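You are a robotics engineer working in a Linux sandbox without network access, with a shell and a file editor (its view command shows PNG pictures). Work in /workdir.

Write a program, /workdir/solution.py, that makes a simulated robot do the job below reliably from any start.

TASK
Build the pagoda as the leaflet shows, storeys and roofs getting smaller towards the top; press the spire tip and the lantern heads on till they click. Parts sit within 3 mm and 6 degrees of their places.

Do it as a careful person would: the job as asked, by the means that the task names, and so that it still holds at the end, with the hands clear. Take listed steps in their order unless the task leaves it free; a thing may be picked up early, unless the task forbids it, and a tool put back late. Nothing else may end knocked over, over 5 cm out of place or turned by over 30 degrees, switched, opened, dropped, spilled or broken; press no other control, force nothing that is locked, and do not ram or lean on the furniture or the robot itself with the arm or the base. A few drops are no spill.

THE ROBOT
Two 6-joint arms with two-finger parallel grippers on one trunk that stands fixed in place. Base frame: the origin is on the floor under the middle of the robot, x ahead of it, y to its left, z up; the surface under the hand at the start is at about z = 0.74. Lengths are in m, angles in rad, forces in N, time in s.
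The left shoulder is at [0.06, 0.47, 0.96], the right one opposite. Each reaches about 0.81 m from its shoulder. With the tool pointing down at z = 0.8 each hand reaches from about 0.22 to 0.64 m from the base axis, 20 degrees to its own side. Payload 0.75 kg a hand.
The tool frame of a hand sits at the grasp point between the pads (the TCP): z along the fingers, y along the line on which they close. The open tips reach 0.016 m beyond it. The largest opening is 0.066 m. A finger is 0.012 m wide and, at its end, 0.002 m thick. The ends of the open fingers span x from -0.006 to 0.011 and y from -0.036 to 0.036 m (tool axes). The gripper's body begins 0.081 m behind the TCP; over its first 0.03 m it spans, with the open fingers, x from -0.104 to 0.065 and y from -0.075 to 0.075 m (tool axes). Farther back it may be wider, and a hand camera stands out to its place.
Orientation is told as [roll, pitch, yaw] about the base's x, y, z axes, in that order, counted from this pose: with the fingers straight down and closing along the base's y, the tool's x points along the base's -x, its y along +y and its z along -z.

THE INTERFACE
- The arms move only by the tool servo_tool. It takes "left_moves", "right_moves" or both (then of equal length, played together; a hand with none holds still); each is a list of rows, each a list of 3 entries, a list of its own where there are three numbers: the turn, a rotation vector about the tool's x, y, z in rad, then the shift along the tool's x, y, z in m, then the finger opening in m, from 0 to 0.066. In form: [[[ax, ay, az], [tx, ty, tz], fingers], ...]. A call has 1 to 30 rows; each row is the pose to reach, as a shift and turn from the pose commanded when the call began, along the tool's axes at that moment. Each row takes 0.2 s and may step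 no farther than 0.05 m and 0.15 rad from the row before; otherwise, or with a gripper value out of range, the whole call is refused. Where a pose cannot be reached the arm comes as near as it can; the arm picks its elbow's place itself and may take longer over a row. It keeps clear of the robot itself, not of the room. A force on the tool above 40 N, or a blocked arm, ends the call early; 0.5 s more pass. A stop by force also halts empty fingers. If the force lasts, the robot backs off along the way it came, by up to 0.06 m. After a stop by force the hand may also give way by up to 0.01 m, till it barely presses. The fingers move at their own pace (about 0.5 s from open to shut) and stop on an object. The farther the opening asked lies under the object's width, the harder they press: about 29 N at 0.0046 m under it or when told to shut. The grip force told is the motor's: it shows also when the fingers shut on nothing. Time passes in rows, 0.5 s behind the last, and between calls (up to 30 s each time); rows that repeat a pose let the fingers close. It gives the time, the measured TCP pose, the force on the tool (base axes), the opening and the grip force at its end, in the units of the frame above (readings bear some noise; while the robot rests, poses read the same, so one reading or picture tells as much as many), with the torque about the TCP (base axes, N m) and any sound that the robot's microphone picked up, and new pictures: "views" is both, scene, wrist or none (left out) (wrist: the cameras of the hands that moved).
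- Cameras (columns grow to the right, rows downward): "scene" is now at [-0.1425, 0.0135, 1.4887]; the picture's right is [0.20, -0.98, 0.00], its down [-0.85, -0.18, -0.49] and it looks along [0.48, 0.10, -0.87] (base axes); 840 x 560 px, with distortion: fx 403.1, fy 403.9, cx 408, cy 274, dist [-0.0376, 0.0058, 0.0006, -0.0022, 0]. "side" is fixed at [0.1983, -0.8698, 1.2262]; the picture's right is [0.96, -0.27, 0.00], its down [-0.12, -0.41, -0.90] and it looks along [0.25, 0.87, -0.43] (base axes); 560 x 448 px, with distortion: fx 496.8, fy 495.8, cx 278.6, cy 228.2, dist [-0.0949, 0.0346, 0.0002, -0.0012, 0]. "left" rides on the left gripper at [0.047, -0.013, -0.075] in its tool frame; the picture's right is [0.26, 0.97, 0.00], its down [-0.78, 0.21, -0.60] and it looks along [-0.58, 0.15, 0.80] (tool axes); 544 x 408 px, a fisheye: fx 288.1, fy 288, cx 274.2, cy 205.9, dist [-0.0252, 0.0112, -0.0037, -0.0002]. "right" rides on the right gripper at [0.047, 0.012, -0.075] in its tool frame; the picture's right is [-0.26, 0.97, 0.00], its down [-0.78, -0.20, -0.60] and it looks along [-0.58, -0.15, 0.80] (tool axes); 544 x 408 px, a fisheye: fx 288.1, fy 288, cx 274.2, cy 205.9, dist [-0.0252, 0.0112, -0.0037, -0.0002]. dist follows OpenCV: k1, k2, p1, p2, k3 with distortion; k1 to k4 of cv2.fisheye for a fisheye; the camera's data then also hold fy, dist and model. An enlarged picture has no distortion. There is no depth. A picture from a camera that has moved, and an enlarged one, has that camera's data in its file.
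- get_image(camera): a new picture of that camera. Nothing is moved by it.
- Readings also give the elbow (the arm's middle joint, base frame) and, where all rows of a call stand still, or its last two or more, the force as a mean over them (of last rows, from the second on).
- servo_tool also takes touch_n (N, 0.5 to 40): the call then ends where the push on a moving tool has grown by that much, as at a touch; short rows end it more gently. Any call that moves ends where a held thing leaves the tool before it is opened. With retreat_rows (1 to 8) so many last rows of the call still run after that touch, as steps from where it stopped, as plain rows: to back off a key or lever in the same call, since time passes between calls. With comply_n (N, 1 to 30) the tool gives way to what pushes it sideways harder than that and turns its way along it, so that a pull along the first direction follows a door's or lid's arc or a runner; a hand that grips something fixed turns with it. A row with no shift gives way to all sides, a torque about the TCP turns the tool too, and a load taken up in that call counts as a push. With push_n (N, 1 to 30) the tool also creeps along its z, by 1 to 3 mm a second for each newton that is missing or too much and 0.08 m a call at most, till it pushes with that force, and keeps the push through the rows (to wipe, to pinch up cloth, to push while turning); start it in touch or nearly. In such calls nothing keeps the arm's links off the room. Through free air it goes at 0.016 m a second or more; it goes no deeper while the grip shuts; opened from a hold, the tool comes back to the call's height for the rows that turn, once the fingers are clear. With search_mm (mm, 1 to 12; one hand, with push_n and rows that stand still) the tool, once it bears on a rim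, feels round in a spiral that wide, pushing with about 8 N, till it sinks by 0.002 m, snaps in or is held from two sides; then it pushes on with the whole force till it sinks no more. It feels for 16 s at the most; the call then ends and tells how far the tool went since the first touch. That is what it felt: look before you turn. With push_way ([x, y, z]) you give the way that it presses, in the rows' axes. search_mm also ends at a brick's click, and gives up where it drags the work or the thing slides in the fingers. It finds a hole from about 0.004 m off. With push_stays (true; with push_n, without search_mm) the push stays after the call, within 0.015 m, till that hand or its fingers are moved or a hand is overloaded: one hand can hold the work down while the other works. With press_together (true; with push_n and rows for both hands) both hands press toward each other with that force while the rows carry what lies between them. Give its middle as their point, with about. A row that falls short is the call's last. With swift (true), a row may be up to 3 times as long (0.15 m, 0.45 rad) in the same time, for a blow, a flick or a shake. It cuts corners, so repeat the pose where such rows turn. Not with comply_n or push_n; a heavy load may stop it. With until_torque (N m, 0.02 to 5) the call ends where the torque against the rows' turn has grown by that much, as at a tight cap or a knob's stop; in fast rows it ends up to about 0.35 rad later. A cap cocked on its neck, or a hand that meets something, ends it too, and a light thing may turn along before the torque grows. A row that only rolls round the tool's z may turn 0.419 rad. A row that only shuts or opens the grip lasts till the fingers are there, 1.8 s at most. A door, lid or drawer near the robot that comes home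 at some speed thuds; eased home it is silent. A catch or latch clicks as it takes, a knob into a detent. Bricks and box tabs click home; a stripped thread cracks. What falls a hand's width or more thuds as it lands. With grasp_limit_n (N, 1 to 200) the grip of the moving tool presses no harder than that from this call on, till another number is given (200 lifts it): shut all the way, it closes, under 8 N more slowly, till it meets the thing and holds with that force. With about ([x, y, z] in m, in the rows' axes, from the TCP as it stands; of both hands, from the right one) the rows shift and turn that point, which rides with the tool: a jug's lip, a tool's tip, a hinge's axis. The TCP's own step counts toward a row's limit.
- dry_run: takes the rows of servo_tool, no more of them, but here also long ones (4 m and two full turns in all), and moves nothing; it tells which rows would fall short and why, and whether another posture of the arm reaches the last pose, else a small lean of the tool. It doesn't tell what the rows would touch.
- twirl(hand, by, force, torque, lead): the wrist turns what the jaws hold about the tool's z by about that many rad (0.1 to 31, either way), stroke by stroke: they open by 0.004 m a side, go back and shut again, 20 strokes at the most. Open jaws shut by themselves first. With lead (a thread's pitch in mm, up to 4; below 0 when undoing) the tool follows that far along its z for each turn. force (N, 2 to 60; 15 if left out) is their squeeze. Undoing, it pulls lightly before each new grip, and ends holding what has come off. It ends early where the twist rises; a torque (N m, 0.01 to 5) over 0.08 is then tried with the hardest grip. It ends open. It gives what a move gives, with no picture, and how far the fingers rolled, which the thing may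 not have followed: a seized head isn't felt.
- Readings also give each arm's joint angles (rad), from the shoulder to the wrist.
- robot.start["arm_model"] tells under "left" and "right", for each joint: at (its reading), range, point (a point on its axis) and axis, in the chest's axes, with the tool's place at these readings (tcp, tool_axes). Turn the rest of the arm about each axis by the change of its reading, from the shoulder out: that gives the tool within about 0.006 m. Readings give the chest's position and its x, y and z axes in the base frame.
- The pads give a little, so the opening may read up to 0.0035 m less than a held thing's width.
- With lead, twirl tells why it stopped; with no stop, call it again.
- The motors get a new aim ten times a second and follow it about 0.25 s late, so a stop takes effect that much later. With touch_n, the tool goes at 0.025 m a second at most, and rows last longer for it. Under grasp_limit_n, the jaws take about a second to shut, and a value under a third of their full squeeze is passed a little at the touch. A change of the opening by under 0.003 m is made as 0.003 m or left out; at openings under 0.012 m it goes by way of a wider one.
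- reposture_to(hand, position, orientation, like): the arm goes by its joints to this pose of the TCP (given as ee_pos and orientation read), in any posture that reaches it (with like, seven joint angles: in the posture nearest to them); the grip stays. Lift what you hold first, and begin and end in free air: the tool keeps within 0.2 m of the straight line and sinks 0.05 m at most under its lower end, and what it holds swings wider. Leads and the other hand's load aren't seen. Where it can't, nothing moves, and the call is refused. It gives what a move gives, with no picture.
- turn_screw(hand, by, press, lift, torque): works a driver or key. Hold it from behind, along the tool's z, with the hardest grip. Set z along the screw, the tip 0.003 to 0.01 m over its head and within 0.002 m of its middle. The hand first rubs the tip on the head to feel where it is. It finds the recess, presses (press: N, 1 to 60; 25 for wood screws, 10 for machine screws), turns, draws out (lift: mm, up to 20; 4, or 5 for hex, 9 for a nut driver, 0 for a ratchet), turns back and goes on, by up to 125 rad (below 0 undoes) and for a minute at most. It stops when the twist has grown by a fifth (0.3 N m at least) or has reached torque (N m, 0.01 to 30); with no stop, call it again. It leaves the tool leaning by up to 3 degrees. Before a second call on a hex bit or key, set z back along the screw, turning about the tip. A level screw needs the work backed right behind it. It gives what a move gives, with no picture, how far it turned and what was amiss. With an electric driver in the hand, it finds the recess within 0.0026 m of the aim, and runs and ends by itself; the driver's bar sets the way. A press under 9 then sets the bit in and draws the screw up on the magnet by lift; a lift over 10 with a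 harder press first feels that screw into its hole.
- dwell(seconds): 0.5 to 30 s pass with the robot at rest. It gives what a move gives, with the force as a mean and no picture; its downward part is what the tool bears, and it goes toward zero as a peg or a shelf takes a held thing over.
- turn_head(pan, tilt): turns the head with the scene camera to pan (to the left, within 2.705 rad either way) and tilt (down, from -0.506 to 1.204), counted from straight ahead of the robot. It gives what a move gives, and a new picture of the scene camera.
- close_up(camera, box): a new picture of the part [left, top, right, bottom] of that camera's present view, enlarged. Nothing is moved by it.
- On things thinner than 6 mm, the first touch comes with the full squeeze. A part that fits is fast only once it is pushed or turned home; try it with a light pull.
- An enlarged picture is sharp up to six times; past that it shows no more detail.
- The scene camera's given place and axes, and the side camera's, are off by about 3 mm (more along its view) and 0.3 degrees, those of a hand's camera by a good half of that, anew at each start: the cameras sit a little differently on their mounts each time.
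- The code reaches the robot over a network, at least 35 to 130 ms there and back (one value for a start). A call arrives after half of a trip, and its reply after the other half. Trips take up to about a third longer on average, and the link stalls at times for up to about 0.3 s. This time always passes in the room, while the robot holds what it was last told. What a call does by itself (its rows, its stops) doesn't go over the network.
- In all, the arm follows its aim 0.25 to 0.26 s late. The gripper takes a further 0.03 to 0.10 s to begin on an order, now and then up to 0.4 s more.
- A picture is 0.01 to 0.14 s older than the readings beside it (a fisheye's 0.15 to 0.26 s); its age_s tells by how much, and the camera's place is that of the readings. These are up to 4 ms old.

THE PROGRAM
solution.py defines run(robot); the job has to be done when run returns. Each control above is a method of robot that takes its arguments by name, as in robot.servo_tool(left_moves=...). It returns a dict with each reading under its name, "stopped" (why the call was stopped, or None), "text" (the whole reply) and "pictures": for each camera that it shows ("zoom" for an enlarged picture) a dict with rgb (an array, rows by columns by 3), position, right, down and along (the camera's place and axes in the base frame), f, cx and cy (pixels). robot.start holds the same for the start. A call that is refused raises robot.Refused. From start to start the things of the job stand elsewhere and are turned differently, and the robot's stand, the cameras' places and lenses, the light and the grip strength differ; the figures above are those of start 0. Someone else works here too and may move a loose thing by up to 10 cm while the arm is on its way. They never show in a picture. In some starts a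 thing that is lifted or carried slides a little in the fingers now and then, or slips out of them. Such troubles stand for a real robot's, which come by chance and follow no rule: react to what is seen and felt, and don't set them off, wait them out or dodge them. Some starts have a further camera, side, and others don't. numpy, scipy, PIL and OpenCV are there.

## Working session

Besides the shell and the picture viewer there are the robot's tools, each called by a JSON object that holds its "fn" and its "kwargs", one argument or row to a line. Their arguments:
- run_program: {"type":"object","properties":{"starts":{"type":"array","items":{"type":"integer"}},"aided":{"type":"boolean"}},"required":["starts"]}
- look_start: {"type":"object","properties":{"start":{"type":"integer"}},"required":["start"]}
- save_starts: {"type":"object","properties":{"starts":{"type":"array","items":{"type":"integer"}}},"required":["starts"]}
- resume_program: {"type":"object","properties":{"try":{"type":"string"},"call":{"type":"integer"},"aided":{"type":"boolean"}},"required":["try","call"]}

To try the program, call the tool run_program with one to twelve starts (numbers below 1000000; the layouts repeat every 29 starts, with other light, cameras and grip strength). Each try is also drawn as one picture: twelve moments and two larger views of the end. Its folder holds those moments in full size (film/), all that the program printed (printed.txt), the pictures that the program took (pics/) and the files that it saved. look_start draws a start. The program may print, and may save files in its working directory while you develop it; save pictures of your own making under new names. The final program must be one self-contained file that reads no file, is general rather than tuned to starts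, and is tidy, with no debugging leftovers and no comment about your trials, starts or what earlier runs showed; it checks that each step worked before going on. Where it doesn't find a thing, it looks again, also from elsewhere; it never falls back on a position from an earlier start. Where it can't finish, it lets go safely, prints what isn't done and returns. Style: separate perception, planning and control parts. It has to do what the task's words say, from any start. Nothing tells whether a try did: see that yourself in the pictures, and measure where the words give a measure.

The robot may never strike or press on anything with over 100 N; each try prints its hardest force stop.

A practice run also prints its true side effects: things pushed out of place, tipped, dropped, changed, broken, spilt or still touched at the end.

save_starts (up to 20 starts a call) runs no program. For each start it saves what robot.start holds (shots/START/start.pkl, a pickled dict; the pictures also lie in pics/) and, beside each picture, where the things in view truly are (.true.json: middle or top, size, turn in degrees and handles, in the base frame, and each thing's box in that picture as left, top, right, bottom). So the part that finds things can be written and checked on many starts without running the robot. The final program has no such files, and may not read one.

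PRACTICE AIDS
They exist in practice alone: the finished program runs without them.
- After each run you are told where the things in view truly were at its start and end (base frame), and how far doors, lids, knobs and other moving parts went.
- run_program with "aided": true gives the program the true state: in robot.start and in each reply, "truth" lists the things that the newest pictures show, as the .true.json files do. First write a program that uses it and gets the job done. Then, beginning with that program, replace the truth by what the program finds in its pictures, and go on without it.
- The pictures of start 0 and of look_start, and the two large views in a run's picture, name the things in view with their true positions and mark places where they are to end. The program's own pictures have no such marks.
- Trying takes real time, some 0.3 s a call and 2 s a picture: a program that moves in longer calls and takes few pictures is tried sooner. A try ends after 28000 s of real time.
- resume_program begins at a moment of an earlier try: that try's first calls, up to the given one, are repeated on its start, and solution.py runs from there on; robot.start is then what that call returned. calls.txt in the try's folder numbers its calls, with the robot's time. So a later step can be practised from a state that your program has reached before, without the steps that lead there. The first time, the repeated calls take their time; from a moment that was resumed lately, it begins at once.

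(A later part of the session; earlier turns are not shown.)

```bash
cd /workdir; cat src/s4_planning.py
```

```text
# ======================================================================================================
# Planning
# ======================================================================================================

HOVER = 0.035
FAR = 0.03
HOP_COST = 3.0
EDGE, EDGE_LEAN = np.array([-2.9, 0, 9.5]) * MM, 70.5 * DEG  # on the fingers' long edges, which are level at this lean
TOWER_FOOT = np.array([0, 25, 30])
SKEWS = np.array([0, 10, -10, 20, -20, 30, -30]) * DEG
SPARE = np.array([0.2, 0.05, 0.2, 0.2, 0.2, 0.2])
PARKED = {side: inverse(side, shift(0.1, 0.78 * sign, 1.1) @ spin(2, 1.45 * sign) @ TOOL_DOWN)
          for side, sign in zip(SIDES, (1, -1))}
FOREARM_BALLS = np.array([[0, 0, z, 0.045] for z in np.linspace(0, FOREARM, 6)])
ROBOT_BODY = Shape().solid(*[rectangle(500, 1300, z, x=-75) for z in (0, 835)])
for shoulder in SHOULDER.values():
    ROBOT_BODY.solid(*[rectangle(190, 190, z, y=shoulder[1] / MM, x=shoulder[0] / MM) for z in (835, 1000)])


@dataclass
class Step:
    """A step of the leaflet. The part engages `depth` above its seat on the support, and ends over `below`."""
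    part: str
    support: str
    seat: np.ndarray
    depth: float
    clicks: bool
    below: str


def leaflet_steps():
    def step(part, support, x, y, z, depth, clicks=False, below=None):
        return Step(part, support, np.array([x, y, z]) * MM, depth * MM, clicks, below or support)

    steps = [step("stairs", "base", 0, -30.5, 6, 8)]
    steps += [step(f"post {n}", "base", x, -68, 6, 8) for n, x in ((1, -62), (2, 62))]
    steps += [step(f"head {n}", f"post {n}", 0, 0, 30, 9, True) for n in (1, 2)]
    for n in range(1, 6):
        steps.append(step(f"storey {n}", f"roof {n - 1}", 0, 0, 22, 10) if n > 1 else
                     step("storey 1", "base", *TOWER_FOOT, 10))
        steps.append(step(f"roof {n}", f"storey {n}", 0, 0, 16, 8))
    steps.append(step("spire", "roof 5", 0, 0, 22, 16))
    for n in (1, 2, 3):
        steps.append(step(f"ring {n}", "spire", 0, 0, 4 + 12 * n, 58 - 12 * n, below=steps[-1].part))
    return steps + [step("tip", "spire", 0, 0, 52, 10, True, "ring 3")]


def raised(pose, height):
    return shift(z=height) @ pose


def standoff(kind, grips):
    """How far the tool has to draw back from a grip to be clear of the part."""
    return np.maximum(HOVER, 0.03 - apply(invert(grips), kind.shape.corners)[..., 2].min(-1))


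def levelled(kind, pose):
    """A round part that lies, turned about its own axis so that its y axis is level."""
    if kind.folds < ROUND or abs(pose[2, 2]) > 0.9:
        return pose
    return pose @ spin(2, np.arctan2(pose[2, 1], pose[2, 0]))


def seat_pose(world, step):
    """Where a part is to end: upright on its support, and as square to the base as the play allows."""
    support, base = world.pose(step.support), world.pose("base")
    seat = shift(*support[:3, 3] - base[:3, 3]) @ base @ shift(*step.seat)
    if kind_of(step.part).folds < 4 or kind_of(step.part).folds == ROUND:
        return seat
    yaw = np.arctan2(*(base[:3, :2].T @ support[:3, 0])[::-1])
    return seat @ spin(2, yaw - np.clip((yaw + np.pi / 4) % (np.pi / 2) - np.pi / 4, -0.6 * DEG, 0.6 * DEG))


def lean_offset(world, step):
    """How far aside of its seat a part engages, as its support leans."""
    return (spot(world.pose(step.support), step.seat + step.depth * UP) - seat_pose(world, step)[:3, 3])[:2]


def plumb_offset(world, step):
    """How far aside of its seat a storey or roof is aimed, so that the play of the joints doesn't add up."""
    way = 1.5 * (spot(world.pose("base"), TOWER_FOOT * MM) - seat_pose(world, step)[:3, 3])[:2]
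    return way * min(1.0, 1.2 * MM / (norm(way) + 1e-9)) * (kind_of(step.part).folds == 4)


def posture_cost(side, tools):
    """How awkward tool poses are for an arm; infinite where it can't take them."""
    q = inverse(side, tools)
    bend, lean = q[..., 2] - CRANK, np.arccos(np.clip(-tools[..., 2, 2], -1, 1))
    sight = np.arccos(np.clip(0.47 * tools[..., 2, 0] - 0.88 * tools[..., 2, 2], -1, 1))
    cost = ((lean / 0.7) ** 2 + (tools[..., 2, 1] / 0.15) ** 2 + (sight / 1.2) ** 4 + (0.5 / (bend + 1e-6)) ** 3
            + (q[..., 1] / 1.1) ** 12 + (q[..., 3] / 1.5) ** 2 + (0.35 / (q[..., 4] + 1e-6)) ** 2
            + (q[..., 5] / 2.7) ** 10)
    possible = (bend > 0.3) & (q[..., 4] > 0.25) & ((q > JOINT_LOW + SPARE) & (q < JOINT_HIGH - SPARE)).all(-1)
    return np.where(possible, cost, np.inf)


def gaps(world, side, q, probes, skip=(), extra=()):
    """For each posture, how far the arm keeps from the table and from each thing, the latter counted up to FAR."""
    frames = links(side, q)
    centres = np.concatenate([apply(frames[-1], probes[:, :3]), apply(frames[2], FOREARM_BALLS[:, :3])], 1)
    radii = np.broadcast_to(np.r_[probes[:, 3], FOREARM_BALLS[:, 3]], centres.shape[:2])
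    found = [(centres[..., 2] - TABLE - radii).min(1)]
    things = [(kind_of(name).shape, world.pose(name)) for name in world.things if name not in skip]
    low, high = (centres - radii[..., None]).min(0), (centres + radii[..., None]).max(0)
    for shape, pose in [*things, *extra, (ROBOT_BODY, np.eye(4))]:
        corners = apply(pose, shape.corners)
        close = np.maximum(corners.min(0) - high, low - corners.max(0)).max(-1) < FAR
        points, radius = centres[:, close], radii[:, close]
        gap = np.maximum(corners.min(0) - points, points - corners.max(0)).max(-1) - radius
        near = gap < FAR
        gap[near] = np.maximum(gap[near], shape.distance(apply(invert(pose), points[near])) - radius[near])
        found.append(gap.min(1, initial=FAR))
    return np.array(found).T


def cramp_cost(gap):
    """The cost of working at these gaps; infinite where the hand would touch something."""
    return np.where(gap > 0.6 * MM, (2 * MM / np.maximum(gap, 0.6 * MM)) ** 2, np.inf).sum(-1)


def carried_probes(world, side, opening):
    """Balls in the tool's axes that cover the hand and what it holds."""
    probes, name = hand_probes(opening), world.held(side)
    if name is None:
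        return probes
    shape = kind_of(name).shape
    points = apply(world.belief.local[name], shape.points[::1 + len(shape.points) // 50])
    return np.vstack([probes, np.c_[points, np.full(len(points), MM)]])


def densify(side, postures, stride, turn):
    """Adds postures in between, so that the tool's steps stay under a stride and a turn."""
    dense = [postures[0]]
    for a, b in zip(postures, postures[1:]):
        tools = forward(side, np.linspace(a, b, 9))
        steps = invert(tools[:-1]) @ tools[1:]
        angle = np.arccos(np.clip((np.trace(steps, axis1=1, axis2=2) - 2) / 2, -1, 1))
        count = np.ceil(8 * max(norm(steps[:, :3, 3], axis=1).max() / stride, angle.max() / turn, 1e-3))
        dense += list(np.linspace(a, b, int(count) + 1)[1:])
    return np.array(dense)


def transit(world, side, goal, opening):
    """Joint angles along a short way to the goal that keeps clear of everything; None if there is no such way."""
    start, chance = world.joints(side), np.random.default_rng(0)
    probes, skip = carried_probes(world, side, max(opening, world.opening[side])), [world.held(side)]

    def lifted(q, height):
        tool, via = forward(side, q), q.copy()
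        via[:3] = inverse(side, raised(tool, max(0.0, height - tool[2, 3])))[:3]
        via[2] = max(via[2], CRANK + 0.3)
        via[4] = np.clip(q[4] + q[1] + q[2] - via[1] - via[2], 0.3, 2.0)
        return via

    options = [[start, goal]]
    for height in np.arange(0.82, 1.2, 0.04):
        first, last = lifted(start, height), lifted(goal, height)
        options += [[start, first, goal], [start, last, goal], [start, first, last, goal]]
        for _ in range(12):
            middle = (first + last) / 2 + chance.normal(size=6) * [0.25, 0.3, 0.35, 0, 0.3, 0]
            options.append([start, first, np.clip(middle, [-2, -1.2, 0.5, -3, 0.3, -3], JOINT_HIGH - 0.2), last, goal])
    lengths = [norm(np.diff(option, axis=0) * [5, 5, 3, 1, 1, 0.3], axis=1).sum() + 0.1 * len(option)
               for option in options]
    best = -np.inf, None
    for index in np.argsort(lengths):
        path = densify(side, options[index], 0.012, 0.1)
        gap = gaps(world, side, path, probes, skip)
        gone = np.r_[0, np.cumsum(norm(np.diff(forward(side, path)[:, :3, 3], axis=0), axis=1))][:, None]
        wanted = np.minimum(gap[0] + 0.25 * gone, gap[-1] + 0.25 * (gone[-1] - gone)) - 2 * MM
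        spare = (gap - np.minimum(wanted, np.r_[0.07, np.full(gap.shape[1] - 1, 0.025)])).min()
        if spare > best[0] and (gap > np.minimum(np.minimum(gap[0], gap[-1]) - 2 * MM, 2 * MM)).all():
            best = spare, np.array(options[index])
        if spare >= 0:
            break
    return best[1]


def free_places(world, name, vacated):
    """Footings on the table and the trays with room for the part, where both arms come nearest."""
    cell, origin = 0.002, world.table[0]
    free = np.zeros(((world.table[1] - origin) / cell).astype(int)[::-1], np.uint8)
    free[8:-8, 8:-8] = 1
    for other in world.things - {vacated} - {world.held(side) for side in SIDES}:
        for piece in kind_of(other).shape.pieces[other.endswith("tray"):]:
            cells = (apply(world.pose(other), piece)[:, :2] - origin) / cell
            cv2.fillConvexPoly(free, cv2.convexHull(cells.round().astype(np.int32)), 0)
    room = cv2.distanceTransform(free, cv2.DIST_L2, 5) * cell - 0.9 * kind_of(name).shape.radius
    rows, columns = np.nonzero(room > 0.008)
    places = origin + cell * np.c_[columns, rows]
    merit = 2 * np.minimum(room[rows, columns], 0.03) - np.max([norm(places - at[:2], axis=1)
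                                                                for at in SHOULDER.values()], 0)
    found = np.array(peaks(places, merit, 0.035, 40)).reshape(-1, 2)
    return np.array([shift(*place, z) for place, z in zip(found, world.floor(found))])


@dataclass
class Hold:
    """A hand at a part: the part's pose, the tool's pose in the part's axes, and the opening to come and go with."""
    side: str
    pose: np.ndarray
    grip: np.ndarray
    opening: float


class Route:
    """The easiest way to bring a part to its seat: in one go, or putting it down on the way to change the grip.

    The states are the seat, the part's present pose and poses on the floor. Their costs for each hand and grip
    are first judged by the arm's posture alone; those on the best way are then checked for room, until all are.
    A route aside ends anywhere on the floor. With a skew, the part is taken as if it were turned by that much.
    A wary route takes a part with the fingers wide, and doesn't trust a grip that it finds.
    """

    def __init__(self, world, step, aside=False, wary=False, skew=0.0):
        name = self.name = step.part
        self.world, self.step, self.kind, self.aside, self.skew = world, step, kind_of(name), aside, skew
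        holder = next((side for side in SIDES if world.held(side) == name), None)
        self.grips, self.extras = self.kind.grips, (24, 17, 11, 6) if skew or wary else (11, 6)
        if holder:
            self.grips = np.vstack([self.grips, [invert(world.belief.local[name])]])
        self.local = self.kind.turns @ self.grips[:, None]
        centre = spot(world.pose(name), self.kind.shape.centre)
        here = shift(*centre) @ spin(2, skew) @ shift(*-centre) @ levelled(self.kind, world.pose(name))
        self.poses = np.array([here if aside else seat_pose(world, step), here])
        self.lifts, self.care = {0: step.depth + 0.02}, {0: 2.5 if step.clicks else 1.0}
        self.costs = np.vstack([self.posture_costs(pose[None], self.lifts.get(k, HOVER)).min(-1) * self.care.get(k, 1)
                                for k, pose in enumerate(self.poses)])
        self.holds = {}
        if holder:
            self.costs[0, :, -1] += 100 * wary
            self.costs[1] = np.inf
            self.costs[1, SIDES.index(holder), -1], self.holds[1] = 0, None
        self.cost, self.legs = self.solve()
        if self.cost > 2 * HOP_COST and np.isfinite(self.costs[1]).any():
            self.add_stations()
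            self.cost, self.legs = self.solve()

    def posture_costs(self, poses, lift):
        """Costs by pose, hand, grip and turn, for poses that differ only along the floor."""
        attitude = poses[0] @ self.local
        usable = (attitude[..., 2, 2] < 0.1) & (abs(attitude[..., 2, 1]) < 0.45)
        tools = poses[:, None] @ self.local[usable]
        backed = tools.copy()
        backed[..., 3] -= tools[..., 2] * standoff(self.kind, self.local[usable])[:, None]
        costs = np.full((len(poses), 2) + usable.shape, np.inf, np.float32)
        for hand, side in enumerate(SIDES):
            costs[:, hand, usable] = np.max([posture_cost(side, each) for each in (tools, backed, raised(tools, lift))], 0)
        return costs

    def add_stations(self):
        footings = free_places(self.world, self.name, None if self.aside else self.name)
        for rest in self.kind.rests[:2] if len(footings) else ():
            upright = rest[2, 2] > 0.99
            if upright and self.name == "spire":
                continue
            poses = (footings[:, None] @ self.kind.headings(rest) @ rest).reshape(-1, 4, 4)
            self.poses = np.vstack([self.poses, poses])
            self.costs = np.vstack([self.costs, self.posture_costs(poses, HOVER).min(-1) + 1.5 * (not upright)])

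    def check(self, state):
        """Adds the cost of cramped room to a state, and keeps the best turn and opening for each grip."""
        pose, lift = self.poses[state], self.lifts.get(state, HOVER)
        postures = self.posture_costs(pose[None], lift)[0] * self.care.get(state, 1)
        openings = [min(self.kind.width + extra * MM, 0.066) for extra in self.extras]
        costs = np.stack([postures] * len(openings), -1)
        itself = self.kind.shape, self.world.pose(self.name) if state == 1 else pose
        for (hand, side), (k, opening) in itertools.product(enumerate(SIDES), enumerate(openings)):
            usable = postures[hand] < 12 * self.care.get(state, 1)
            costs[hand, ~usable, k] = np.inf
            if usable.any():
                gap = np.min([gaps(self.world, side, inverse(side, raised(pose @ self.local[usable], height)),
                                   hand_probes(opening), [self.name], [itself])
                              for height in (0, lift / 2)], 0)
                costs[hand, usable, k] += cramp_cost(gap)
                if state == 0 and self.kind.knob:
                    costs[hand, usable, k] += cramp_cost(gaps(self.world, side, inverse(side, pose @ self.local[usable]),
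                                                              hand_probes(self.kind.width), [self.name]))
        costs = costs.reshape(2, len(self.grips), -1)
        self.costs[state] += costs.min(-1) - np.nan_to_num(postures.min(-1), posinf=0)
        self.holds[state] = [[Hold(side, pose, self.local[grip, best // len(openings)], openings[best % len(openings)])
                              for grip, best in enumerate(costs[hand].argmin(-1))] for hand, side in enumerate(SIDES)]

    def solve(self):
        """The total cost, and the legs as (state from, state to, hand, grip)."""
        while True:
            costs = self.costs.reshape(len(self.costs), -1)
            ends = np.arange(len(costs)) > 1 if self.aside else np.arange(len(costs)) == 0
            ahead = [np.where(ends, 0, np.inf)]
            for _ in range(1 if self.aside else 3):
                ahead.append(np.where(ends, 0, (costs + (costs + ahead[-1][:, None]).min(0)).min(1) + HOP_COST))
                total, ahead[-1][1] = ahead[-1][1], np.inf
            if np.isinf(total):
                return total, []
            legs, state = [], 1
            for rest in ahead[-2::-1]:
                if not ends[state]:
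                    target, grip = np.unravel_index((costs[state] + costs + rest[:, None]).argmin(), costs.shape)
                    legs.append((state, target, *divmod(grip, len(self.grips))))
                    state = target
            unchecked = {state for leg in legs for state in leg[:2]} - set(self.holds)
            if not unchecked:
                return total, legs
            for state in unchecked:
                self.check(state)

    def first_leg(self):
        """How to take the part (None if it is held), how to put it down, and whether that is on its seat."""
        source, target, hand, grip = self.legs[0]
        return self.holds[source] and self.holds[source][hand][grip], self.holds[target][hand][grip], target == 0


def plan(world, steps, step, wary):
    """The route for a step's part or, if another part is in its way, the route aside for that one; else None."""
    name, shape, seat = step.part, kind_of(step.part).shape, seat_pose(world, step)

    def distance(other, pose):
        return shape.distance(apply(invert(pose) @ world.pose(other.part), kind_of(other.part).shape.points)).min()

    def nearness(other):
        return min(distance(other, seat), distance(other, world.pose(name)))

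    def first_route(wanted, **options):
        routes = (Route(world, wanted, skew=skew, **options) for skew in SKEWS[:None if world.loose(wanted.part) else 1])
        return next((route for route in routes if route.legs), None)

    loose = sorted((other for other in steps if other is not step and world.loose(other.part)), key=nearness)
    near = [other for other in loose if nearness(other) < 0.12]
    for count in range(len(near) + 1):
        if all(distance(other, seat) > 2 * MM for other in near[count:]):
            with world.without(other.part for other in near[:count]):
                route = first_route(step, wary=wary)
            if route and count:
                return first_route(near[count - 1] if world.loose(name) else step, aside=True)
            if route:
                return route
    return None


def pressing_pose(world, step):
    """The upright pose that has its knob where the part has it."""
    knob = kind_of(step.part).knob * MM * UP
    return shift(*spot(world.pose(step.part), knob) - knob)


def pressing_holds(world, step):
    """Ways to set the fingers' edges on both sides of a part's knob, the best first.

    The part may slide away under edges that aren't level, and is set straight only along the line on which they close.
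    Where there is room for a hand on its side, the fingers' long edges press; elsewhere their tips.
    """
    kind, pose, opening, found = kind_of(step.part), pressing_pose(world, step), 0.02, []
    aside = (pose - seat_pose(world, step))[:3, 3] * [1, 1, 0]
    edges = kind.turns @ spin(1, EDGE_LEAN) @ TOOL_DOWN @ shift(*-EDGE)
    tips = (spin(1, np.arange(-35, 16, 5)[:, None] * DEG) @ TOOL_DOWN @ kind.turns).reshape(-1, 4, 4)
    local = shift(z=(kind.knob + 1) * MM) @ np.vstack([edges, tips @ shift(*-FINGERTIPS)])
    handicap = np.r_[np.zeros(len(edges)), 8 + (tips[:, 2, 0] / 0.25) ** 2]
    for side in SIDES:
        turned = spin(2, np.arctan2(*(pose[:2, 3] - SHOULDER[side][:2])[::-1])) @ local
        tools = pose @ turned
        costs = (handicap + np.maximum(posture_cost(side, tools), posture_cost(side, raised(tools, 0.02)))
                 + (norm(np.cross(tools[:, :3, 1], aside), axis=1) / (2 * MM)) ** 2
                 + cramp_cost(gaps(world, side, inverse(side, tools), hand_probes(opening), [step.part])))
        found += [(cost, Hold(side, pose, grip, opening)) for cost, grip in zip(costs, turned) if np.isfinite(cost)]
    return [hold for _, hold in sorted(found, key=lambda entry: entry[0])]


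def lookouts(world, around):
    """Hands and tool poses for looking over the table from above, the nearest to a place first."""
    found = []
    for place in itertools.product(*[np.arange(low + 0.07, high, 0.17) for low, high in world.table.T]):
        options = []
        for side in SIDES:
            heading = shift(*place, TABLE) @ spin(2, np.arctan2(*(place - SHOULDER[side][:2])[::-1]))
            tools = (heading @ spin(2, np.array([[0], [np.pi / 2], [-np.pi / 2]])) @ spin(1, np.arange(-4, 3) * 0.2)
                     @ shift(z=0.14) @ TOOL_DOWN).reshape(-1, 4, 4)
            clear = gaps(world, side, inverse(side, tools), hand_probes(0.066)).min(1) > 0.02
            options += [(cost, side, tool) for cost, tool in zip(posture_cost(side, tools[clear]), tools[clear])]
        cost, side, tool = min(options, key=lambda entry: entry[0], default=(np.inf, None, None))
        if np.isfinite(cost):
            found.append((norm(place - around[:2]), side, tool))
    return [entry[1:] for entry in sorted(found, key=lambda entry: entry[0])]


def viewpoint(world, view, tool, name):
    """A tool pose near this one from which the hand's camera sees as much of a thing as the load lets it."""
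    side = view.camera
    tools = np.array([tool] + [shift(far * np.cos(angle), far * np.sin(angle), rise) @ tool
                               for far in (0.025, 0.05, 0.08, 0.11) for rise in (0, 0.03)
                               for angle in np.arange(8) * np.pi / 4])
    gap = gaps(world, side, inverse(side, tools), carried_probes(world, side, world.opening[side]),
               [world.held(side)]).min(1)
    tools = tools[(np.isfinite(posture_cost(side, tools)) & (gap > 0.012)) | (np.arange(len(tools)) == 0)]
    merits = []
    for candidate in tools:
        with world.imagining(side, candidate):
            outline = world.outline(view, name)
        merits.append(min(len(outline) / outline.total, 0.7) - 3 * norm((candidate - tool)[:3, 3]))
    return tools[np.argmax(merits)]
```

```bash
cd /workdir; cat src/s5_control.py
```

```text
# ======================================================================================================
# Control
# ======================================================================================================

# How far each joint stays behind its aim after turning forwards, and backwards; refined while the arm works.
USUAL_LAG = np.array([[-5, 7, 4, -3, -3, -4], [5, 35, 14, 3, 2, 4]]) * 1e-3
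STICKING = np.array([1.5, 1.0, 2.0, 3.0, 2.5, 4.0]) * 1e-3
RUN_UPS = np.array(list(itertools.product((-1, 1), repeat=6))) * np.array([8, 12, 10, 16, 18, 16]) * 1e-3
JOINT_STIFFNESS = np.array([70.0, 265.0, 227.0, 45.0, 65.0, 20.0])
STEERING = np.array([0.05, 0.15, 0.15, 1.0, 1.0, 0.0])  # small corrections are left to the wrist, which sticks least
# Forces: a touch, one that sets a part square, the most that a grip holds against, the most that is used.
TOUCH, SQUARING, SLIPPING, HARDEST = 5.5, 14.0, 12.5, 33.0


class Trouble(Exception):
    """Something isn't as believed. The cure is to back off and look again."""


def read_pose(reply, side):
    pose = shift(*reply[f"{side}_ee_pos"])
    pose[:3, :3] = Rotation.from_euler("xyz", reply[f"{side}_orientation"]).as_matrix()
    return pose @ TOOL_DOWN


class Arm:
    """Moves one arm. Its joints stick, so each is aimed beyond its goal by the lag it has in that direction."""

    def __init__(self, rig, side):
        self.rig, self.side, self.world = rig, side, rig.world
        self.aim, self.grip = self.reading, 0.066
        self.lags, self.backwards = USUAL_LAG.copy(), np.zeros(6, int)

    @property
    def reading(self):
        return self.world.belief.readings[self.side]

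    @property
    def tool(self):
        return self.world.pose(f"{self.side} hand")

    @property
    def force(self):
        """How hard the tool presses down; about 2 N of it are the joints' friction."""
        return self.rig.forces[self.side][2]

    @property
    def lag(self):
        return self.lags[self.backwards, range(6)]

    def reading_for(self, tool):
        belief = self.world.belief
        return inverse(self.side, tool @ invert(belief.local[f"{self.side} hand"])) - belief.offsets[self.side]

    def jacobian(self, point):
        return arm_jacobian(self.side, self.reading + self.world.belief.offsets[self.side], spot(self.tool, point))

    def error(self, goal, point):
        """The way from the tool to a goal, for a point on the tool, in the base's axes."""
        return np.r_[spot(goal, point) - spot(self.tool, point), untwist(goal @ invert(self.tool))[3:]]

    def send(self, aims, grips=(), rests=2):
        """Plays joint aims, then finger openings, then rows at rest."""
        aims = list(densify(self.side, [self.aim, *aims], 0.035, 0.12)[1:])
        rows = [(aim, self.grip) for aim in aims] + [((aims or [self.aim])[-1], grip) for grip in grips]
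        rows += rows[-1:] * rests
        for first in range(0, len(rows), 24):
            chunk, origin = rows[first:first + 24], invert(forward(self.side, self.aim))
            steps = [untwist(origin @ forward(self.side, aim)).tolist() for aim, _ in chunk]
            moves = [[step[3:], step[:3], float(grip)] for step, (_, grip) in zip(steps, chunk)]
            reply = self.rig.call("servo_tool", views="none", **{f"{self.side}_moves": moves})
            self.aim, self.grip = chunk[-1]
            self.heed(reply)

    def set_aim(self, aim):
        """A short move by the joints, which is more exact than rows are."""
        pose = forward(self.side, aim) @ TOOL_DOWN
        reply = self.rig.call("reposture_to", hand=self.side, position=pose[:3, 3].tolist(),
                              orientation=Rotation.from_matrix(pose[:3, :3]).as_euler("xyz").tolist(),
                              like=self.rig.joint_angles[self.side])
        self.aim = aim
        self.heed(reply)

    def heed(self, reply):
        """A stop is trouble, unless it only tells that empty fingers have come off something they pressed on."""
        reason = reply["stopped"] or "out of reach" * ("out of reach" in reply["text"])
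        if reason:
            self.aim = self.reading
            if self.world.held(self.side) or "left the tool" not in reason:
                raise Trouble(f"the {self.side} arm was stopped: {reason}")

    def aims_along(self, path):
        """Aims that lead through joint readings; a joint that turns back first takes up its slack."""
        aims, before, moved = [], self.reading, np.zeros(6, bool)
        for goal in path:
            moving = abs(goal - before) > STICKING
            self.backwards = np.where(moving, goal < before, self.backwards)
            if not aims:
                aims.append(self.aim + 0.8 * moving * (before - self.lag - self.aim))
            before, moved = np.where(moving, goal, before), moved | moving
            aims.append(np.where(moved, before - self.lag, self.aim))
        return aims

    def travel(self, goal):
        """Goes to joint angles by a way that is clear."""
        way = transit(self.world, self.side, goal, self.grip)
        if way is None:
            raise Trouble(f"the {self.side} arm has no clear way")
        self.send(self.aims_along(self.reading_for(forward(self.side, densify(self.side, way, 0.03, 0.1)[1:]))))

    def line(self, *goals, stride=0.008):
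        """Goes in straight lines."""
        poses = [self.tool]
        for goal in goals:
            start = poses[-1]
            way = untwist(invert(start) @ goal)
            count = int(max(norm(way[:3]) / stride, norm(way[3:]) / 0.05)) + 1
            poses += [start @ twist(way * (k + 1) / count) for k in range(count)]
        self.send(self.aims_along(self.reading_for(np.array(poses[1:]))))

    def fingers(self, *openings):
        self.send([], openings, rests=1)

    def step(self, goal, learning=0.0):
        """A short move to joint readings; in free air it can teach the lags."""
        moving = abs(goal - self.reading) > STICKING
        self.set_aim(self.aims_along([goal])[-1])
        self.lags[self.backwards, range(6)] += learning * moving * (self.reading - goal)
        self.lags = np.clip(self.lags, USUAL_LAG - 0.025, USUAL_LAG + 0.025)

    def approach(self, goal, point, onward, leeway):
        """Brings a point on the tool to its goal, ready to go on in the direction onward.

        Joints that slide come to rest more evenly than joints that are nudged, so each trial takes a run-up.
        The first stops short, as the lags aren't known yet. A tool that has overshot isn't drawn back.
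        """
        target, short = (self.reading_for(shift(*-way * onward) @ goal) for way in (0, 0.003))
        astray = norm(RUN_UPS @ self.jacobian(point)[:3].T - 0.009 * onward, axis=1)
        run_up = RUN_UPS[np.argmin(astray + 1.3 * np.maximum(0, np.sign(RUN_UPS) * (short - target)).sum(1))]
        self.step(short - run_up, 0.5)
        self.step(short, 0.9)
        for trial in range(6):
            if trial or norm(np.cross(self.error(goal, point)[:3], onward)) > 1.5 * leeway[0]:
                self.step(target - run_up, 0.5)
            self.step(target, 0.5)
            error = self.error(goal, point)
            if (abs(error) < leeway * (1 + 0.25 * trial)).all() or error[:3] @ onward < -0.002:
                break

    def bear_down(self, goal, point, force):
        """Adds this much downward force at a point on the tool, and steers that point over its goal."""
        reach, aside = self.jacobian(point)[:3], self.error(goal, point)[:3] * [1, 1, 0]
        steering = STEERING * (np.linalg.pinv(reach * STEERING) @ aside) * min(0.6, 2 * MM / norm(aside))
        self.set_aim(self.aim + steering - force * reach[2] / JOINT_STIFFNESS)

    def lower(self, goal, point, firm, stride=0.004):
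        """Goes down to the goal in short steps, or until something bears a firm push. Tells how far above it ends."""
        height, stuck = -self.error(goal, point)[2], 0
        while height > 1.2 * MM and stuck < 7 and self.force < firm + (0 if stuck else 4):
            if self.force > TOUCH:
                self.bear_down(goal, point, 2.5)
            else:
                self.step(self.reading_for(raised(goal, max(height - stride, 0) - stuck * MM)))
            before, height = height, -self.error(goal, point)[2]
            stuck = stuck + 1 if before - height < MM else 0
        return height

    def press(self, goal, point, most):
        """Pushes down towards the goal, harder and harder until it clicks, then on to set the part square.

        The push grows only while the point is over its goal. It ends if the point slips aside or sinks too deep.
        """
        held_firm, nearest = 0, np.inf
        for _ in range(40):
            error, clicked = self.error(goal, point), self.rig.task in self.rig.clicked
            aside, firm = norm(error[:2]), self.force > (SQUARING if clicked else most)
            held_firm, nearest = held_firm + firm, min(nearest, aside)
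            if held_firm > 2 or aside > nearest + 0.005 or error[2] > 0.003 * clicked:
                break
            self.bear_down(goal, point, 0.0 if firm or aside > 1.2 * MM else 3.0)
        for _ in range(8):
            if self.force > 1.5 * TOUCH:
                self.bear_down(goal, point, -min(0.4 * self.force, 7.0))

    def relax(self):
        """Takes the load off the joints without moving."""
        self.set_aim(self.reading - self.lags.mean(0))


class Rig:
    """The robot, with the world as its readings and pictures tell it. A click counts for the part named by task."""

    def __init__(self, robot):
        self.robot, start = robot, robot.start
        self.joint_angles, self.forces = {}, {}
        self.task, self.clicked, self.thudded = None, set(), False
        self.world = World({side: (read_pose(start, side), given_pose(start["pictures"][side])) for side in SIDES})
        self.take(start)
        self.arms = {side: Arm(self, side) for side in SIDES}
        self.views = {side: View(side, start["pictures"][side]) for side in SIDES}

    def take(self, reply):
        for side in SIDES:
            if f"{side}_ee_pos" in reply:
                self.world.read_arm(side, inverse(side, read_pose(reply, side)), reply[f"{side}_grip_width"])
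                self.joint_angles[side] = list(reply[f"{side}_joint angles"])
                self.forces[side] = reply[f"{side}_ft_force"]
        heard = reply["text"].partition("heard:")[2].partition("\n")[0]
        if "click" in heard or "snap" in heard:
            self.clicked.add(self.task)
        self.thudded |= "thud" in heard
        return reply

    def call(self, control, **arguments):
        try:
            return self.take(getattr(self.robot, control)(**arguments))
        except self.robot.Refused as refusal:
            raise Trouble(f"{control} was refused: {refusal}") from refusal

    def picture(self, camera):
        self.views[camera] = View(camera, self.call("get_image", camera=camera)["pictures"][camera])
        return self.views[camera]

    def close_up(self, camera, points, columns=1, rows=1):
        """An enlarged picture, in so many tiles, of the part of a camera's view that holds these points."""
        wide = self.views[camera]
        pixels = np.clip(wide.pixels(apply(invert(self.world.pose(camera)), points)), 0, wide.size)
        low, high, count = pixels.min(0), pixels.max(0), np.array([columns, rows])
        aspect = np.array([1.0, 2 / 3 if camera == "scene" else 1.0])
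        size = np.minimum(aspect * max(100, (((high - low) / count + 12) / aspect).max()), wide.size)
        tiles = []
        for index in itertools.product(range(columns), range(rows)):
            corner = np.clip(low + (high - low) * (np.array(index) + 0.5) / count - size / 2, 0, wide.size - size)
            box = [int(value) for value in np.r_[corner, corner + size]]
            tiles.append(self.call("close_up", camera=camera, box=box)["pictures"]["zoom"])
        return View(camera, mosaic(tiles))
```

```bash
cd /workdir; cat src/s6_job.py
```

```text
# ======================================================================================================
# The job
# ======================================================================================================

EVERYTHING = sum(SEARCH_ORDER, ())
MOST_FAILURES, MOST_TURNS = 9, 32
ENGAGED = 0.007  # a part that clicks has its pin well inside at this height above its seat


def leeway(kind, across, upright):
    """How exactly a part is to be placed, along and about the base's axes."""
    return np.array([across * MM, across * MM, upright * MM, DEG, DEG, (4 if kind.folds == ROUND else 0.5) * DEG])


class Builder:
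    """Works through the leaflet: finds each part, brings it to its seat, and checks that it sits."""

    def __init__(self, robot):
        self.rig = Rig(robot)
        self.world, self.arms, self.steps = self.rig.world, self.rig.arms, leaflet_steps()
        self.failures, self.turns = Counter(), Counter()
        self.tried, self.waiting = set(), {}
        self.unsure, self.regrip, self.skew = False, False, 0.0

    def build(self):
        self.attempt(self.begin)
        while self.next_step():
            while step := self.next_step():
                self.turns[step.part] += 1
                if not self.attempt(self.advance, step):
                    self.failures[step.part] += 1
                    self.regrip = True
                if self.unsure or self.rig.thudded:
                    self.attempt(self.recover)
            self.attempt(self.recover)

    def attempt(self, action, *arguments):
        try:
            action(*arguments)
        except Trouble as trouble:
            print(f"Trouble: {trouble}.")
            self.unsure = True
            return False
        return True

    def next_step(self):
        """The first step that is neither done, nor given up, nor behind one that was."""
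        blocked = set()
        for step in self.steps:
            if step.part not in self.world.seated:
                if (self.failures[step.part] < MOST_FAILURES and self.turns[step.part] < MOST_TURNS
                        and step.below not in blocked):
                    return step
                blocked.add(step.part)
        return None

    def finish(self):
        """Lets go of what is still held, clears the hands away and tells how the job stands."""
        for side in SIDES:
            self.attempt(self.let_go, side)
            self.attempt(self.park, side)
        undone = [step.part for step in self.steps if step.part not in self.world.seated]
        print("Not done: " + ", ".join(undone) + "." if undone else "The pagoda is built.")

    # ---- Looking ----

    def begin(self):
        for side in SIDES:
            self.world.calibrate(self.rig.views[side])
            self.arms[side].relax()
            self.park(side)
        picture = self.rig.call("turn_head", pan=0.15, tilt=0.9)["pictures"]["scene"]
        self.world.belief.local["scene"] = given_pose(picture)
        self.rig.views["scene"] = View("scene", picture)
        self.world.find_table(self.rig.views["scene"])
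        self.world.detect(self.rig.views["scene"], ["base", "leaflet"])
        self.survey()

    def park(self, side):
        """Takes an arm out of the way; one that holds a part waits over the place it took it from."""
        goal = self.waiting[side] if self.world.held(side) else PARKED[side]
        if abs(self.world.joints(side) - goal).max() > 0.15:
            self.arms[side].travel(goal)

    def survey(self):
        """Checks all things in an enlarged picture of the table, and searches for those that have gone."""
        world = self.world
        (near, right), (far, left) = world.table
        corners = np.array([[x, y, TABLE] for x in (near, min(far, near + 0.65)) for y in (right, left)])
        view = self.rig.close_up("scene", corners, 3, 2)
        if "base" in world.things and not world.observe(view, "base", doubtful=True):
            world.relocate_base(view)
        for _ in range(6):
            gone = self.forget(world.update(view)[1])
            for step in self.steps:
                if step.part in self.tried - world.things and {"base", step.below} <= world.things:
                    if world.suppose(view, step.part, raised(seat_pose(world, step), 0.003)):
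                        self.judge(step)
            if not gone:
                break
        world.detect(view, EVERYTHING)
        self.unsure = self.rig.thudded = False

    def forget(self, missing):
        """Drops the missing things from the world, but none that is held or bears another."""
        bearing = {name for step in self.steps if self.world.mounted(step.part) for name in (step.support, step.below)}
        gone = missing - bearing - {"base"} - {self.world.held(side) for side in SIDES}
        self.world.things -= gone
        self.world.seated -= gone
        return gone

    def recover(self):
        for side, arm in self.arms.items():
            name = self.world.held(side)
            arm.relax()
            if name and not self.holds(side, name):
                self.give_up_hold(arm, name)
            self.park(side)
        self.survey()

    def give_up_hold(self, arm, name):
        """A part has slipped. If the fingers have caught some end of it, they set it back; else they rise from it."""
        try:
            if self.world.opening[arm.side] > 0.002:
                self.set_back(arm, name)
        finally:
            self.world.belief.attach(name, None)
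            self.world.things.remove(name)
            self.skew = 0.0
        arm.line(raised(arm.tool, HOVER))

    def search(self, step):
        """Looks for a part from above with the hands' cameras, on its seat as well as on the table."""
        world, name = self.world, step.part
        around = world.pose(name if name in world.belief.slot else "scene")[:3, 3]
        for side, tool in lookouts(world, around)[:12]:
            self.park(SIDES[side == "left"])
            self.arms[side].grip = 0.066
            self.arms[side].travel(inverse(side, tool))
            view = self.rig.picture(side)
            world.update(view)
            world.detect(view, [name, "base"])
            if {name, "base"} <= world.things:
                return
        world.mirages.clear()
        self.failures[name] += 2
        raise Trouble(f"the {name} can't be found")

    def look(self, side, *needed):
        """Looks with a hand's camera. A needed part that lies otherwise than believed is taken in as it lies."""
        world, view = self.world, self.rig.picture(side)
        seen, missing = world.update(view, doubtful=needed)
        self.unsure |= any(world.loose(name) and name not in FIXTURES for name in missing)
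        for name in sorted(set(needed) - seen):
            if world.loose(name) and name != "base" and not world.reconsider(view, name):
                world.dismiss(name)
            raise Trouble(f"the {name} isn't as it was")

    def look_closely(self, side, name, below):
        """An enlarged look at a small part and at what lies under it."""
        world, kind = self.world, kind_of(name)
        if kind.shape.radius < 0.035:
            points = np.vstack([apply(raised(world.pose(name), -drop), kind.shape.corners) for drop in (0, below)])
            view = self.rig.close_up(side, points)
            world.update(view, doubtful={name} - world.seated)
            if kind.knob and world.mounted(name):
                world.reconsider(view, name, 54)

    def holds(self, side, name):
        return -0.004 < self.world.opening[side] - kind_of(name).width < 0.002 + 0.04 * abs(self.skew)

    # ---- Handling ----

    def advance(self, step):
        """Does the next thing that brings a part nearer to its seat."""
        world, name = self.world, step.part
        self.rig.task = name
        for side in SIDES:
            if world.held(side) not in (None, name):
                return self.let_go(side)
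        if not {name, "base"} <= world.things:
            return self.search(step)
        if name in self.tried and step.clicks and world.loose(name) and self.on_pin(step):
            world.belief.attach(name, "base")
        if world.mounted(name):
            return self.press_home(step)
        route = plan(world, self.steps, step, wary=self.failures[name] > 0 if world.loose(name) else self.regrip)
        if route is None:
            if world.loose(name):
                world.dismiss(name)
            raise Trouble(f"no grip brings the {name} to its seat")
        return self.follow(route)

    def follow(self, route):
        take, put, last = route.first_leg()
        self.park(SIDES[put.side == "left"])
        if take:
            return self.pick(route.name, take, route.skew)
        return self.mount(route.step, put) if last else self.put_down(route.name, put)

    def pick(self, name, hold, skew):
        world, arm, kind = self.world, self.arms[hold.side], kind_of(name)
        grip = invert(world.pose(name)) @ hold.pose @ hold.grip

        def tool(back):
            return world.pose(name) @ grip @ shift(z=-back)

        back = standoff(kind, grip)
        arm.grip = hold.opening
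        arm.travel(inverse(arm.side, tool(back)))
        for _ in range(3):
            self.look(arm.side, name)
            if self.failures[name] and world.reconsider(self.rig.views[arm.side], name):
                return
            if norm(arm.error(tool(back), PINCH)[:3]) < 0.008:
                break
            arm.line(tool(back))
        above = back - 0.026
        arm.line(tool(above + 0.008))
        self.look(arm.side, name)
        arm.approach(tool(above), PINCH, tool(0)[:3, 2], leeway(kind, 1.0, 2.0))
        for _ in range(3):
            arm.step(arm.reading_for(tool(0)))
            if (abs(arm.error(tool(0), PINCH)) < leeway(kind, 1.5, 1.2) * [1, 1, 1, 2, 2, 3]).all():
                break
        arm.relax()
        arm.fingers(*np.arange(hold.opening - 0.004, kind.width - 0.005, -0.004), 0, 0)
        self.skew = skew
        if not self.holds(arm.side, name):
            self.skew = 0.0
            arm.fingers(hold.opening)
            arm.line(tool(back))
            raise Trouble(f"the fingers didn't close on the {name}")
        world.grasp(arm.side, name, grip)
        self.rig.clicked.discard(name)
        self.regrip = bool(skew)
        self.waiting[arm.side] = inverse(arm.side, raised(arm.tool, HOVER))
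        arm.line(raised(arm.tool, HOVER))
        if skew:
            world.belief.loosen(name, world.on_floor(name, 3, 3, 1, 2, 2, abs(skew) / DEG))
            self.look(arm.side, name)

    def release(self, arm, name, opening):
        grip, self.skew = invert(self.world.belief.local[name]), 0.0
        arm.relax()
        self.world.belief.attach(name, None)
        arm.fingers(*np.arange(self.world.opening[arm.side] + 0.001, opening, 0.004), opening)
        arm.line(arm.tool @ shift(z=-standoff(kind_of(name), grip)), stride=0.006)

    def let_go(self, side):
        """Sets a held part down on a free place or, failing that, where it was taken from."""
        arm, name = self.arms[side], self.world.held(side)
        for step in self.steps:
            if step.part == name:
                route = Route(self.world, step, aside=True, wary=True)
                if not (route.legs and self.attempt(self.follow, route)) and self.world.held(side):
                    self.set_back(arm, name)

    def set_back(self, arm, name):
        self.park(arm.side)
        arm.lower(raised(arm.tool, -2 * HOVER), PINCH, TOUCH)
        self.release(arm, name, min(self.world.opening[arm.side] + 0.008, 0.066))

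    def put_down(self, name, hold):
        world, arm = self.world, self.arms[hold.side]
        pose = hold.pose @ hold.grip @ world.belief.local[name]

        def tool(height):
            return raised(pose, height) @ invert(world.belief.local[name])

        arm.travel(inverse(arm.side, tool(HOVER)))
        self.look(arm.side, name)
        arm.line(tool(0.007))
        arm.lower(tool(-0.008), PINCH, TOUCH)
        self.release(arm, name, hold.opening)
        world.rest_on_floor(name)
        self.unsure |= self.regrip
        self.look(arm.side, name)

    def mount(self, step, hold):
        """Sets the held part into or onto its seat and lets go."""
        world, arm, name, kind = self.world, self.arms[hold.side], step.part, kind_of(step.part)
        turn = hold.grip @ world.belief.local[name]

        def tool(height, aside=(0, 0)):
            return shift(*aside, height) @ seat_pose(world, step) @ turn @ invert(world.belief.local[name])

        if kind_of(step.support).folds == ROUND:
            self.take_as_seated(next(other for other in self.steps if other.part == step.support))
        hover = step.depth + 0.02
        arm.travel(inverse(arm.side, viewpoint(world, self.rig.views[arm.side], tool(hover), step.below)))
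        self.look(arm.side, name, step.below)
        self.look_closely(arm.side, step.support, 0)
        arm.line(tool(hover), tool(step.depth + 0.01))
        self.tried.add(name)
        for attempt in range(8):
            self.look(arm.side, name)
            self.look_closely(arm.side, name, 0.02)
            foot, spiral = world.belief.local[name][:3, 3], np.array([np.cos(2.4 * attempt), np.sin(2.4 * attempt)])
            aside = lean_offset(world, step) + 0.4 * plumb_offset(world, step) + 0.45 * MM * np.sqrt(attempt) * spiral
            if attempt and step.clicks:
                # A part that may be on its pin stays low: lifted farther, it would pull its support out.
                arm.step(arm.reading_for(tool(step.depth + 0.002, aside)))
            else:
                arm.approach(tool(step.depth + (0.0045 if step.clicks else 0.002), aside), foot, -UP,
                             leeway(kind, 0.4, 1))
            if step.clicks:
                height = arm.lower(tool(-0.004, aside), foot, 7, 0.003) - 0.004
            else:
                height = arm.lower(tool(step.depth - 0.0055, aside), foot, 7) + step.depth - 0.0055
            if height < (ENGAGED if step.clicks else step.depth - 0.004):
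                break
            arm.step(arm.reading_for(raised(arm.tool, 0.004 if step.clicks else 0.008)))
        else:
            raise Trouble(f"the {name} doesn't go on")
        if step.clicks:
            self.attempt(arm.press, tool(MM, aside - lean_offset(world, step)), foot, SLIPPING)
        else:
            arm.lower(tool(0.0, aside - lean_offset(world, step) + 0.6 * plumb_offset(world, step)), foot, 7)
        self.release(arm, name, hold.opening)
        self.check_seat(arm.side, step)

    def check_seat(self, side, step):
        world, name = self.world, step.part
        world.belief.attach(name, "base")
        if name in self.rig.clicked:
            world.belief.local[name] = invert(world.pose("base")) @ seat_pose(world, step)
        world.belief.loosen(name, spread(1, 1, 1 if name in self.rig.clicked else 2, 3, 3, 1))
        seen = world.update(self.rig.picture(side), doubtful=[name])[0]
        if name not in seen and not world.reconsider(self.rig.views[side], name, 54):
            world.things.remove(name)
            raise Trouble(f"the {name} isn't on its seat")
        self.look_closely(side, name, 0)
        self.judge(step)
        if not world.mounted(name):
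            raise Trouble(f"the {name} doesn't sit right")

    def misfit(self, step):
        """How far a part is aside of and above its seat, and by what angle it leans."""
        pose = invert(seat_pose(self.world, step)) @ self.world.pose(step.part)
        return norm(pose[:2, 3]), pose[2, 3], np.arccos(min(pose[2, 2], 1))

    def on_pin(self, step):
        aside, height, tilt = self.misfit(step)
        return aside < 0.012 and -0.004 < height < step.depth + 0.001 and tilt < 45 * DEG

    def judge(self, step):
        """Takes a part as seated, as still to be pressed, or as one that has to be set in anew."""
        name, clicked, (aside, height, tilt) = step.part, step.part in self.rig.clicked, self.misfit(step)
        share = 0.75 if self.failures[name] < 2 else 1.0
        if (max(height / 0.004, tilt / (6 * DEG)) < share and aside < 0.003 * (share if step.clicks else 1)
                and (clicked or not step.clicks)):
            self.take_as_seated(step)
        elif not (step.clicks and self.on_pin(step)):
            self.world.belief.attach(name, None)

    def take_as_seated(self, step):
        seat, quantum = seat_pose(self.world, step), 2 * np.pi / kind_of(step.part).folds
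        turn = invert(seat) @ self.world.pose(step.part)
        yaw = round(np.arctan2(turn[1, 0], turn[0, 0]) / quantum) * quantum
        self.world.seat(step.part, step.support, seat @ spin(2, yaw))

    def press_home(self, step):
        """Takes the knob of a part on its pin between the fingers, which sets it straight, and presses on it."""
        world, name = self.world, step.part
        holds = pressing_holds(world, step)
        if not holds:
            raise Trouble(f"no hand can press on the {name}")
        hold = holds[self.failures[name] // 2 % len(holds)]
        arm = self.arms[hold.side]

        def tool(height):
            return raised(pressing_pose(world, step), height) @ hold.grip

        self.park(SIDES[hold.side == "left"])
        arm.grip = hold.opening
        arm.travel(inverse(arm.side, tool(0.022)))
        self.look(arm.side, name)
        self.look_closely(arm.side, name, 0.01)
        arm.line(tool(0.009))
        point = spot(invert(hold.grip), (kind_of(name).knob + 1) * MM * UP)
        arm.approach(tool(0), point, -UP, leeway(kind_of(name), 0.6, 1))
        arm.relax()
        arm.fingers(0.016, 0.011, 0.0065, 0.0065)
        goal = shift(*seat_pose(world, step)[:3, 3] - 0.003 * UP) @ hold.grip
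        along = np.cross(goal[:3, 1], UP)
        astray = (tool(0) - goal)[:3, 3] @ along
        self.attempt(arm.press, shift(*along * (astray - np.clip(astray, -MM, MM))) @ goal, point, HARDEST)
        arm.relax()
        arm.fingers(0.011, 0.015, hold.opening)
        arm.line(raised(arm.tool, 0.025), stride=0.006)
        self.check_seat(arm.side, step)
        if name not in world.seated:
            raise Trouble(f"the {name} " + ("leans" if name in self.rig.clicked else "didn't click"))


def run(robot):
    builder = Builder(robot)
    try:
        builder.build()
    finally:
        builder.finish()
```

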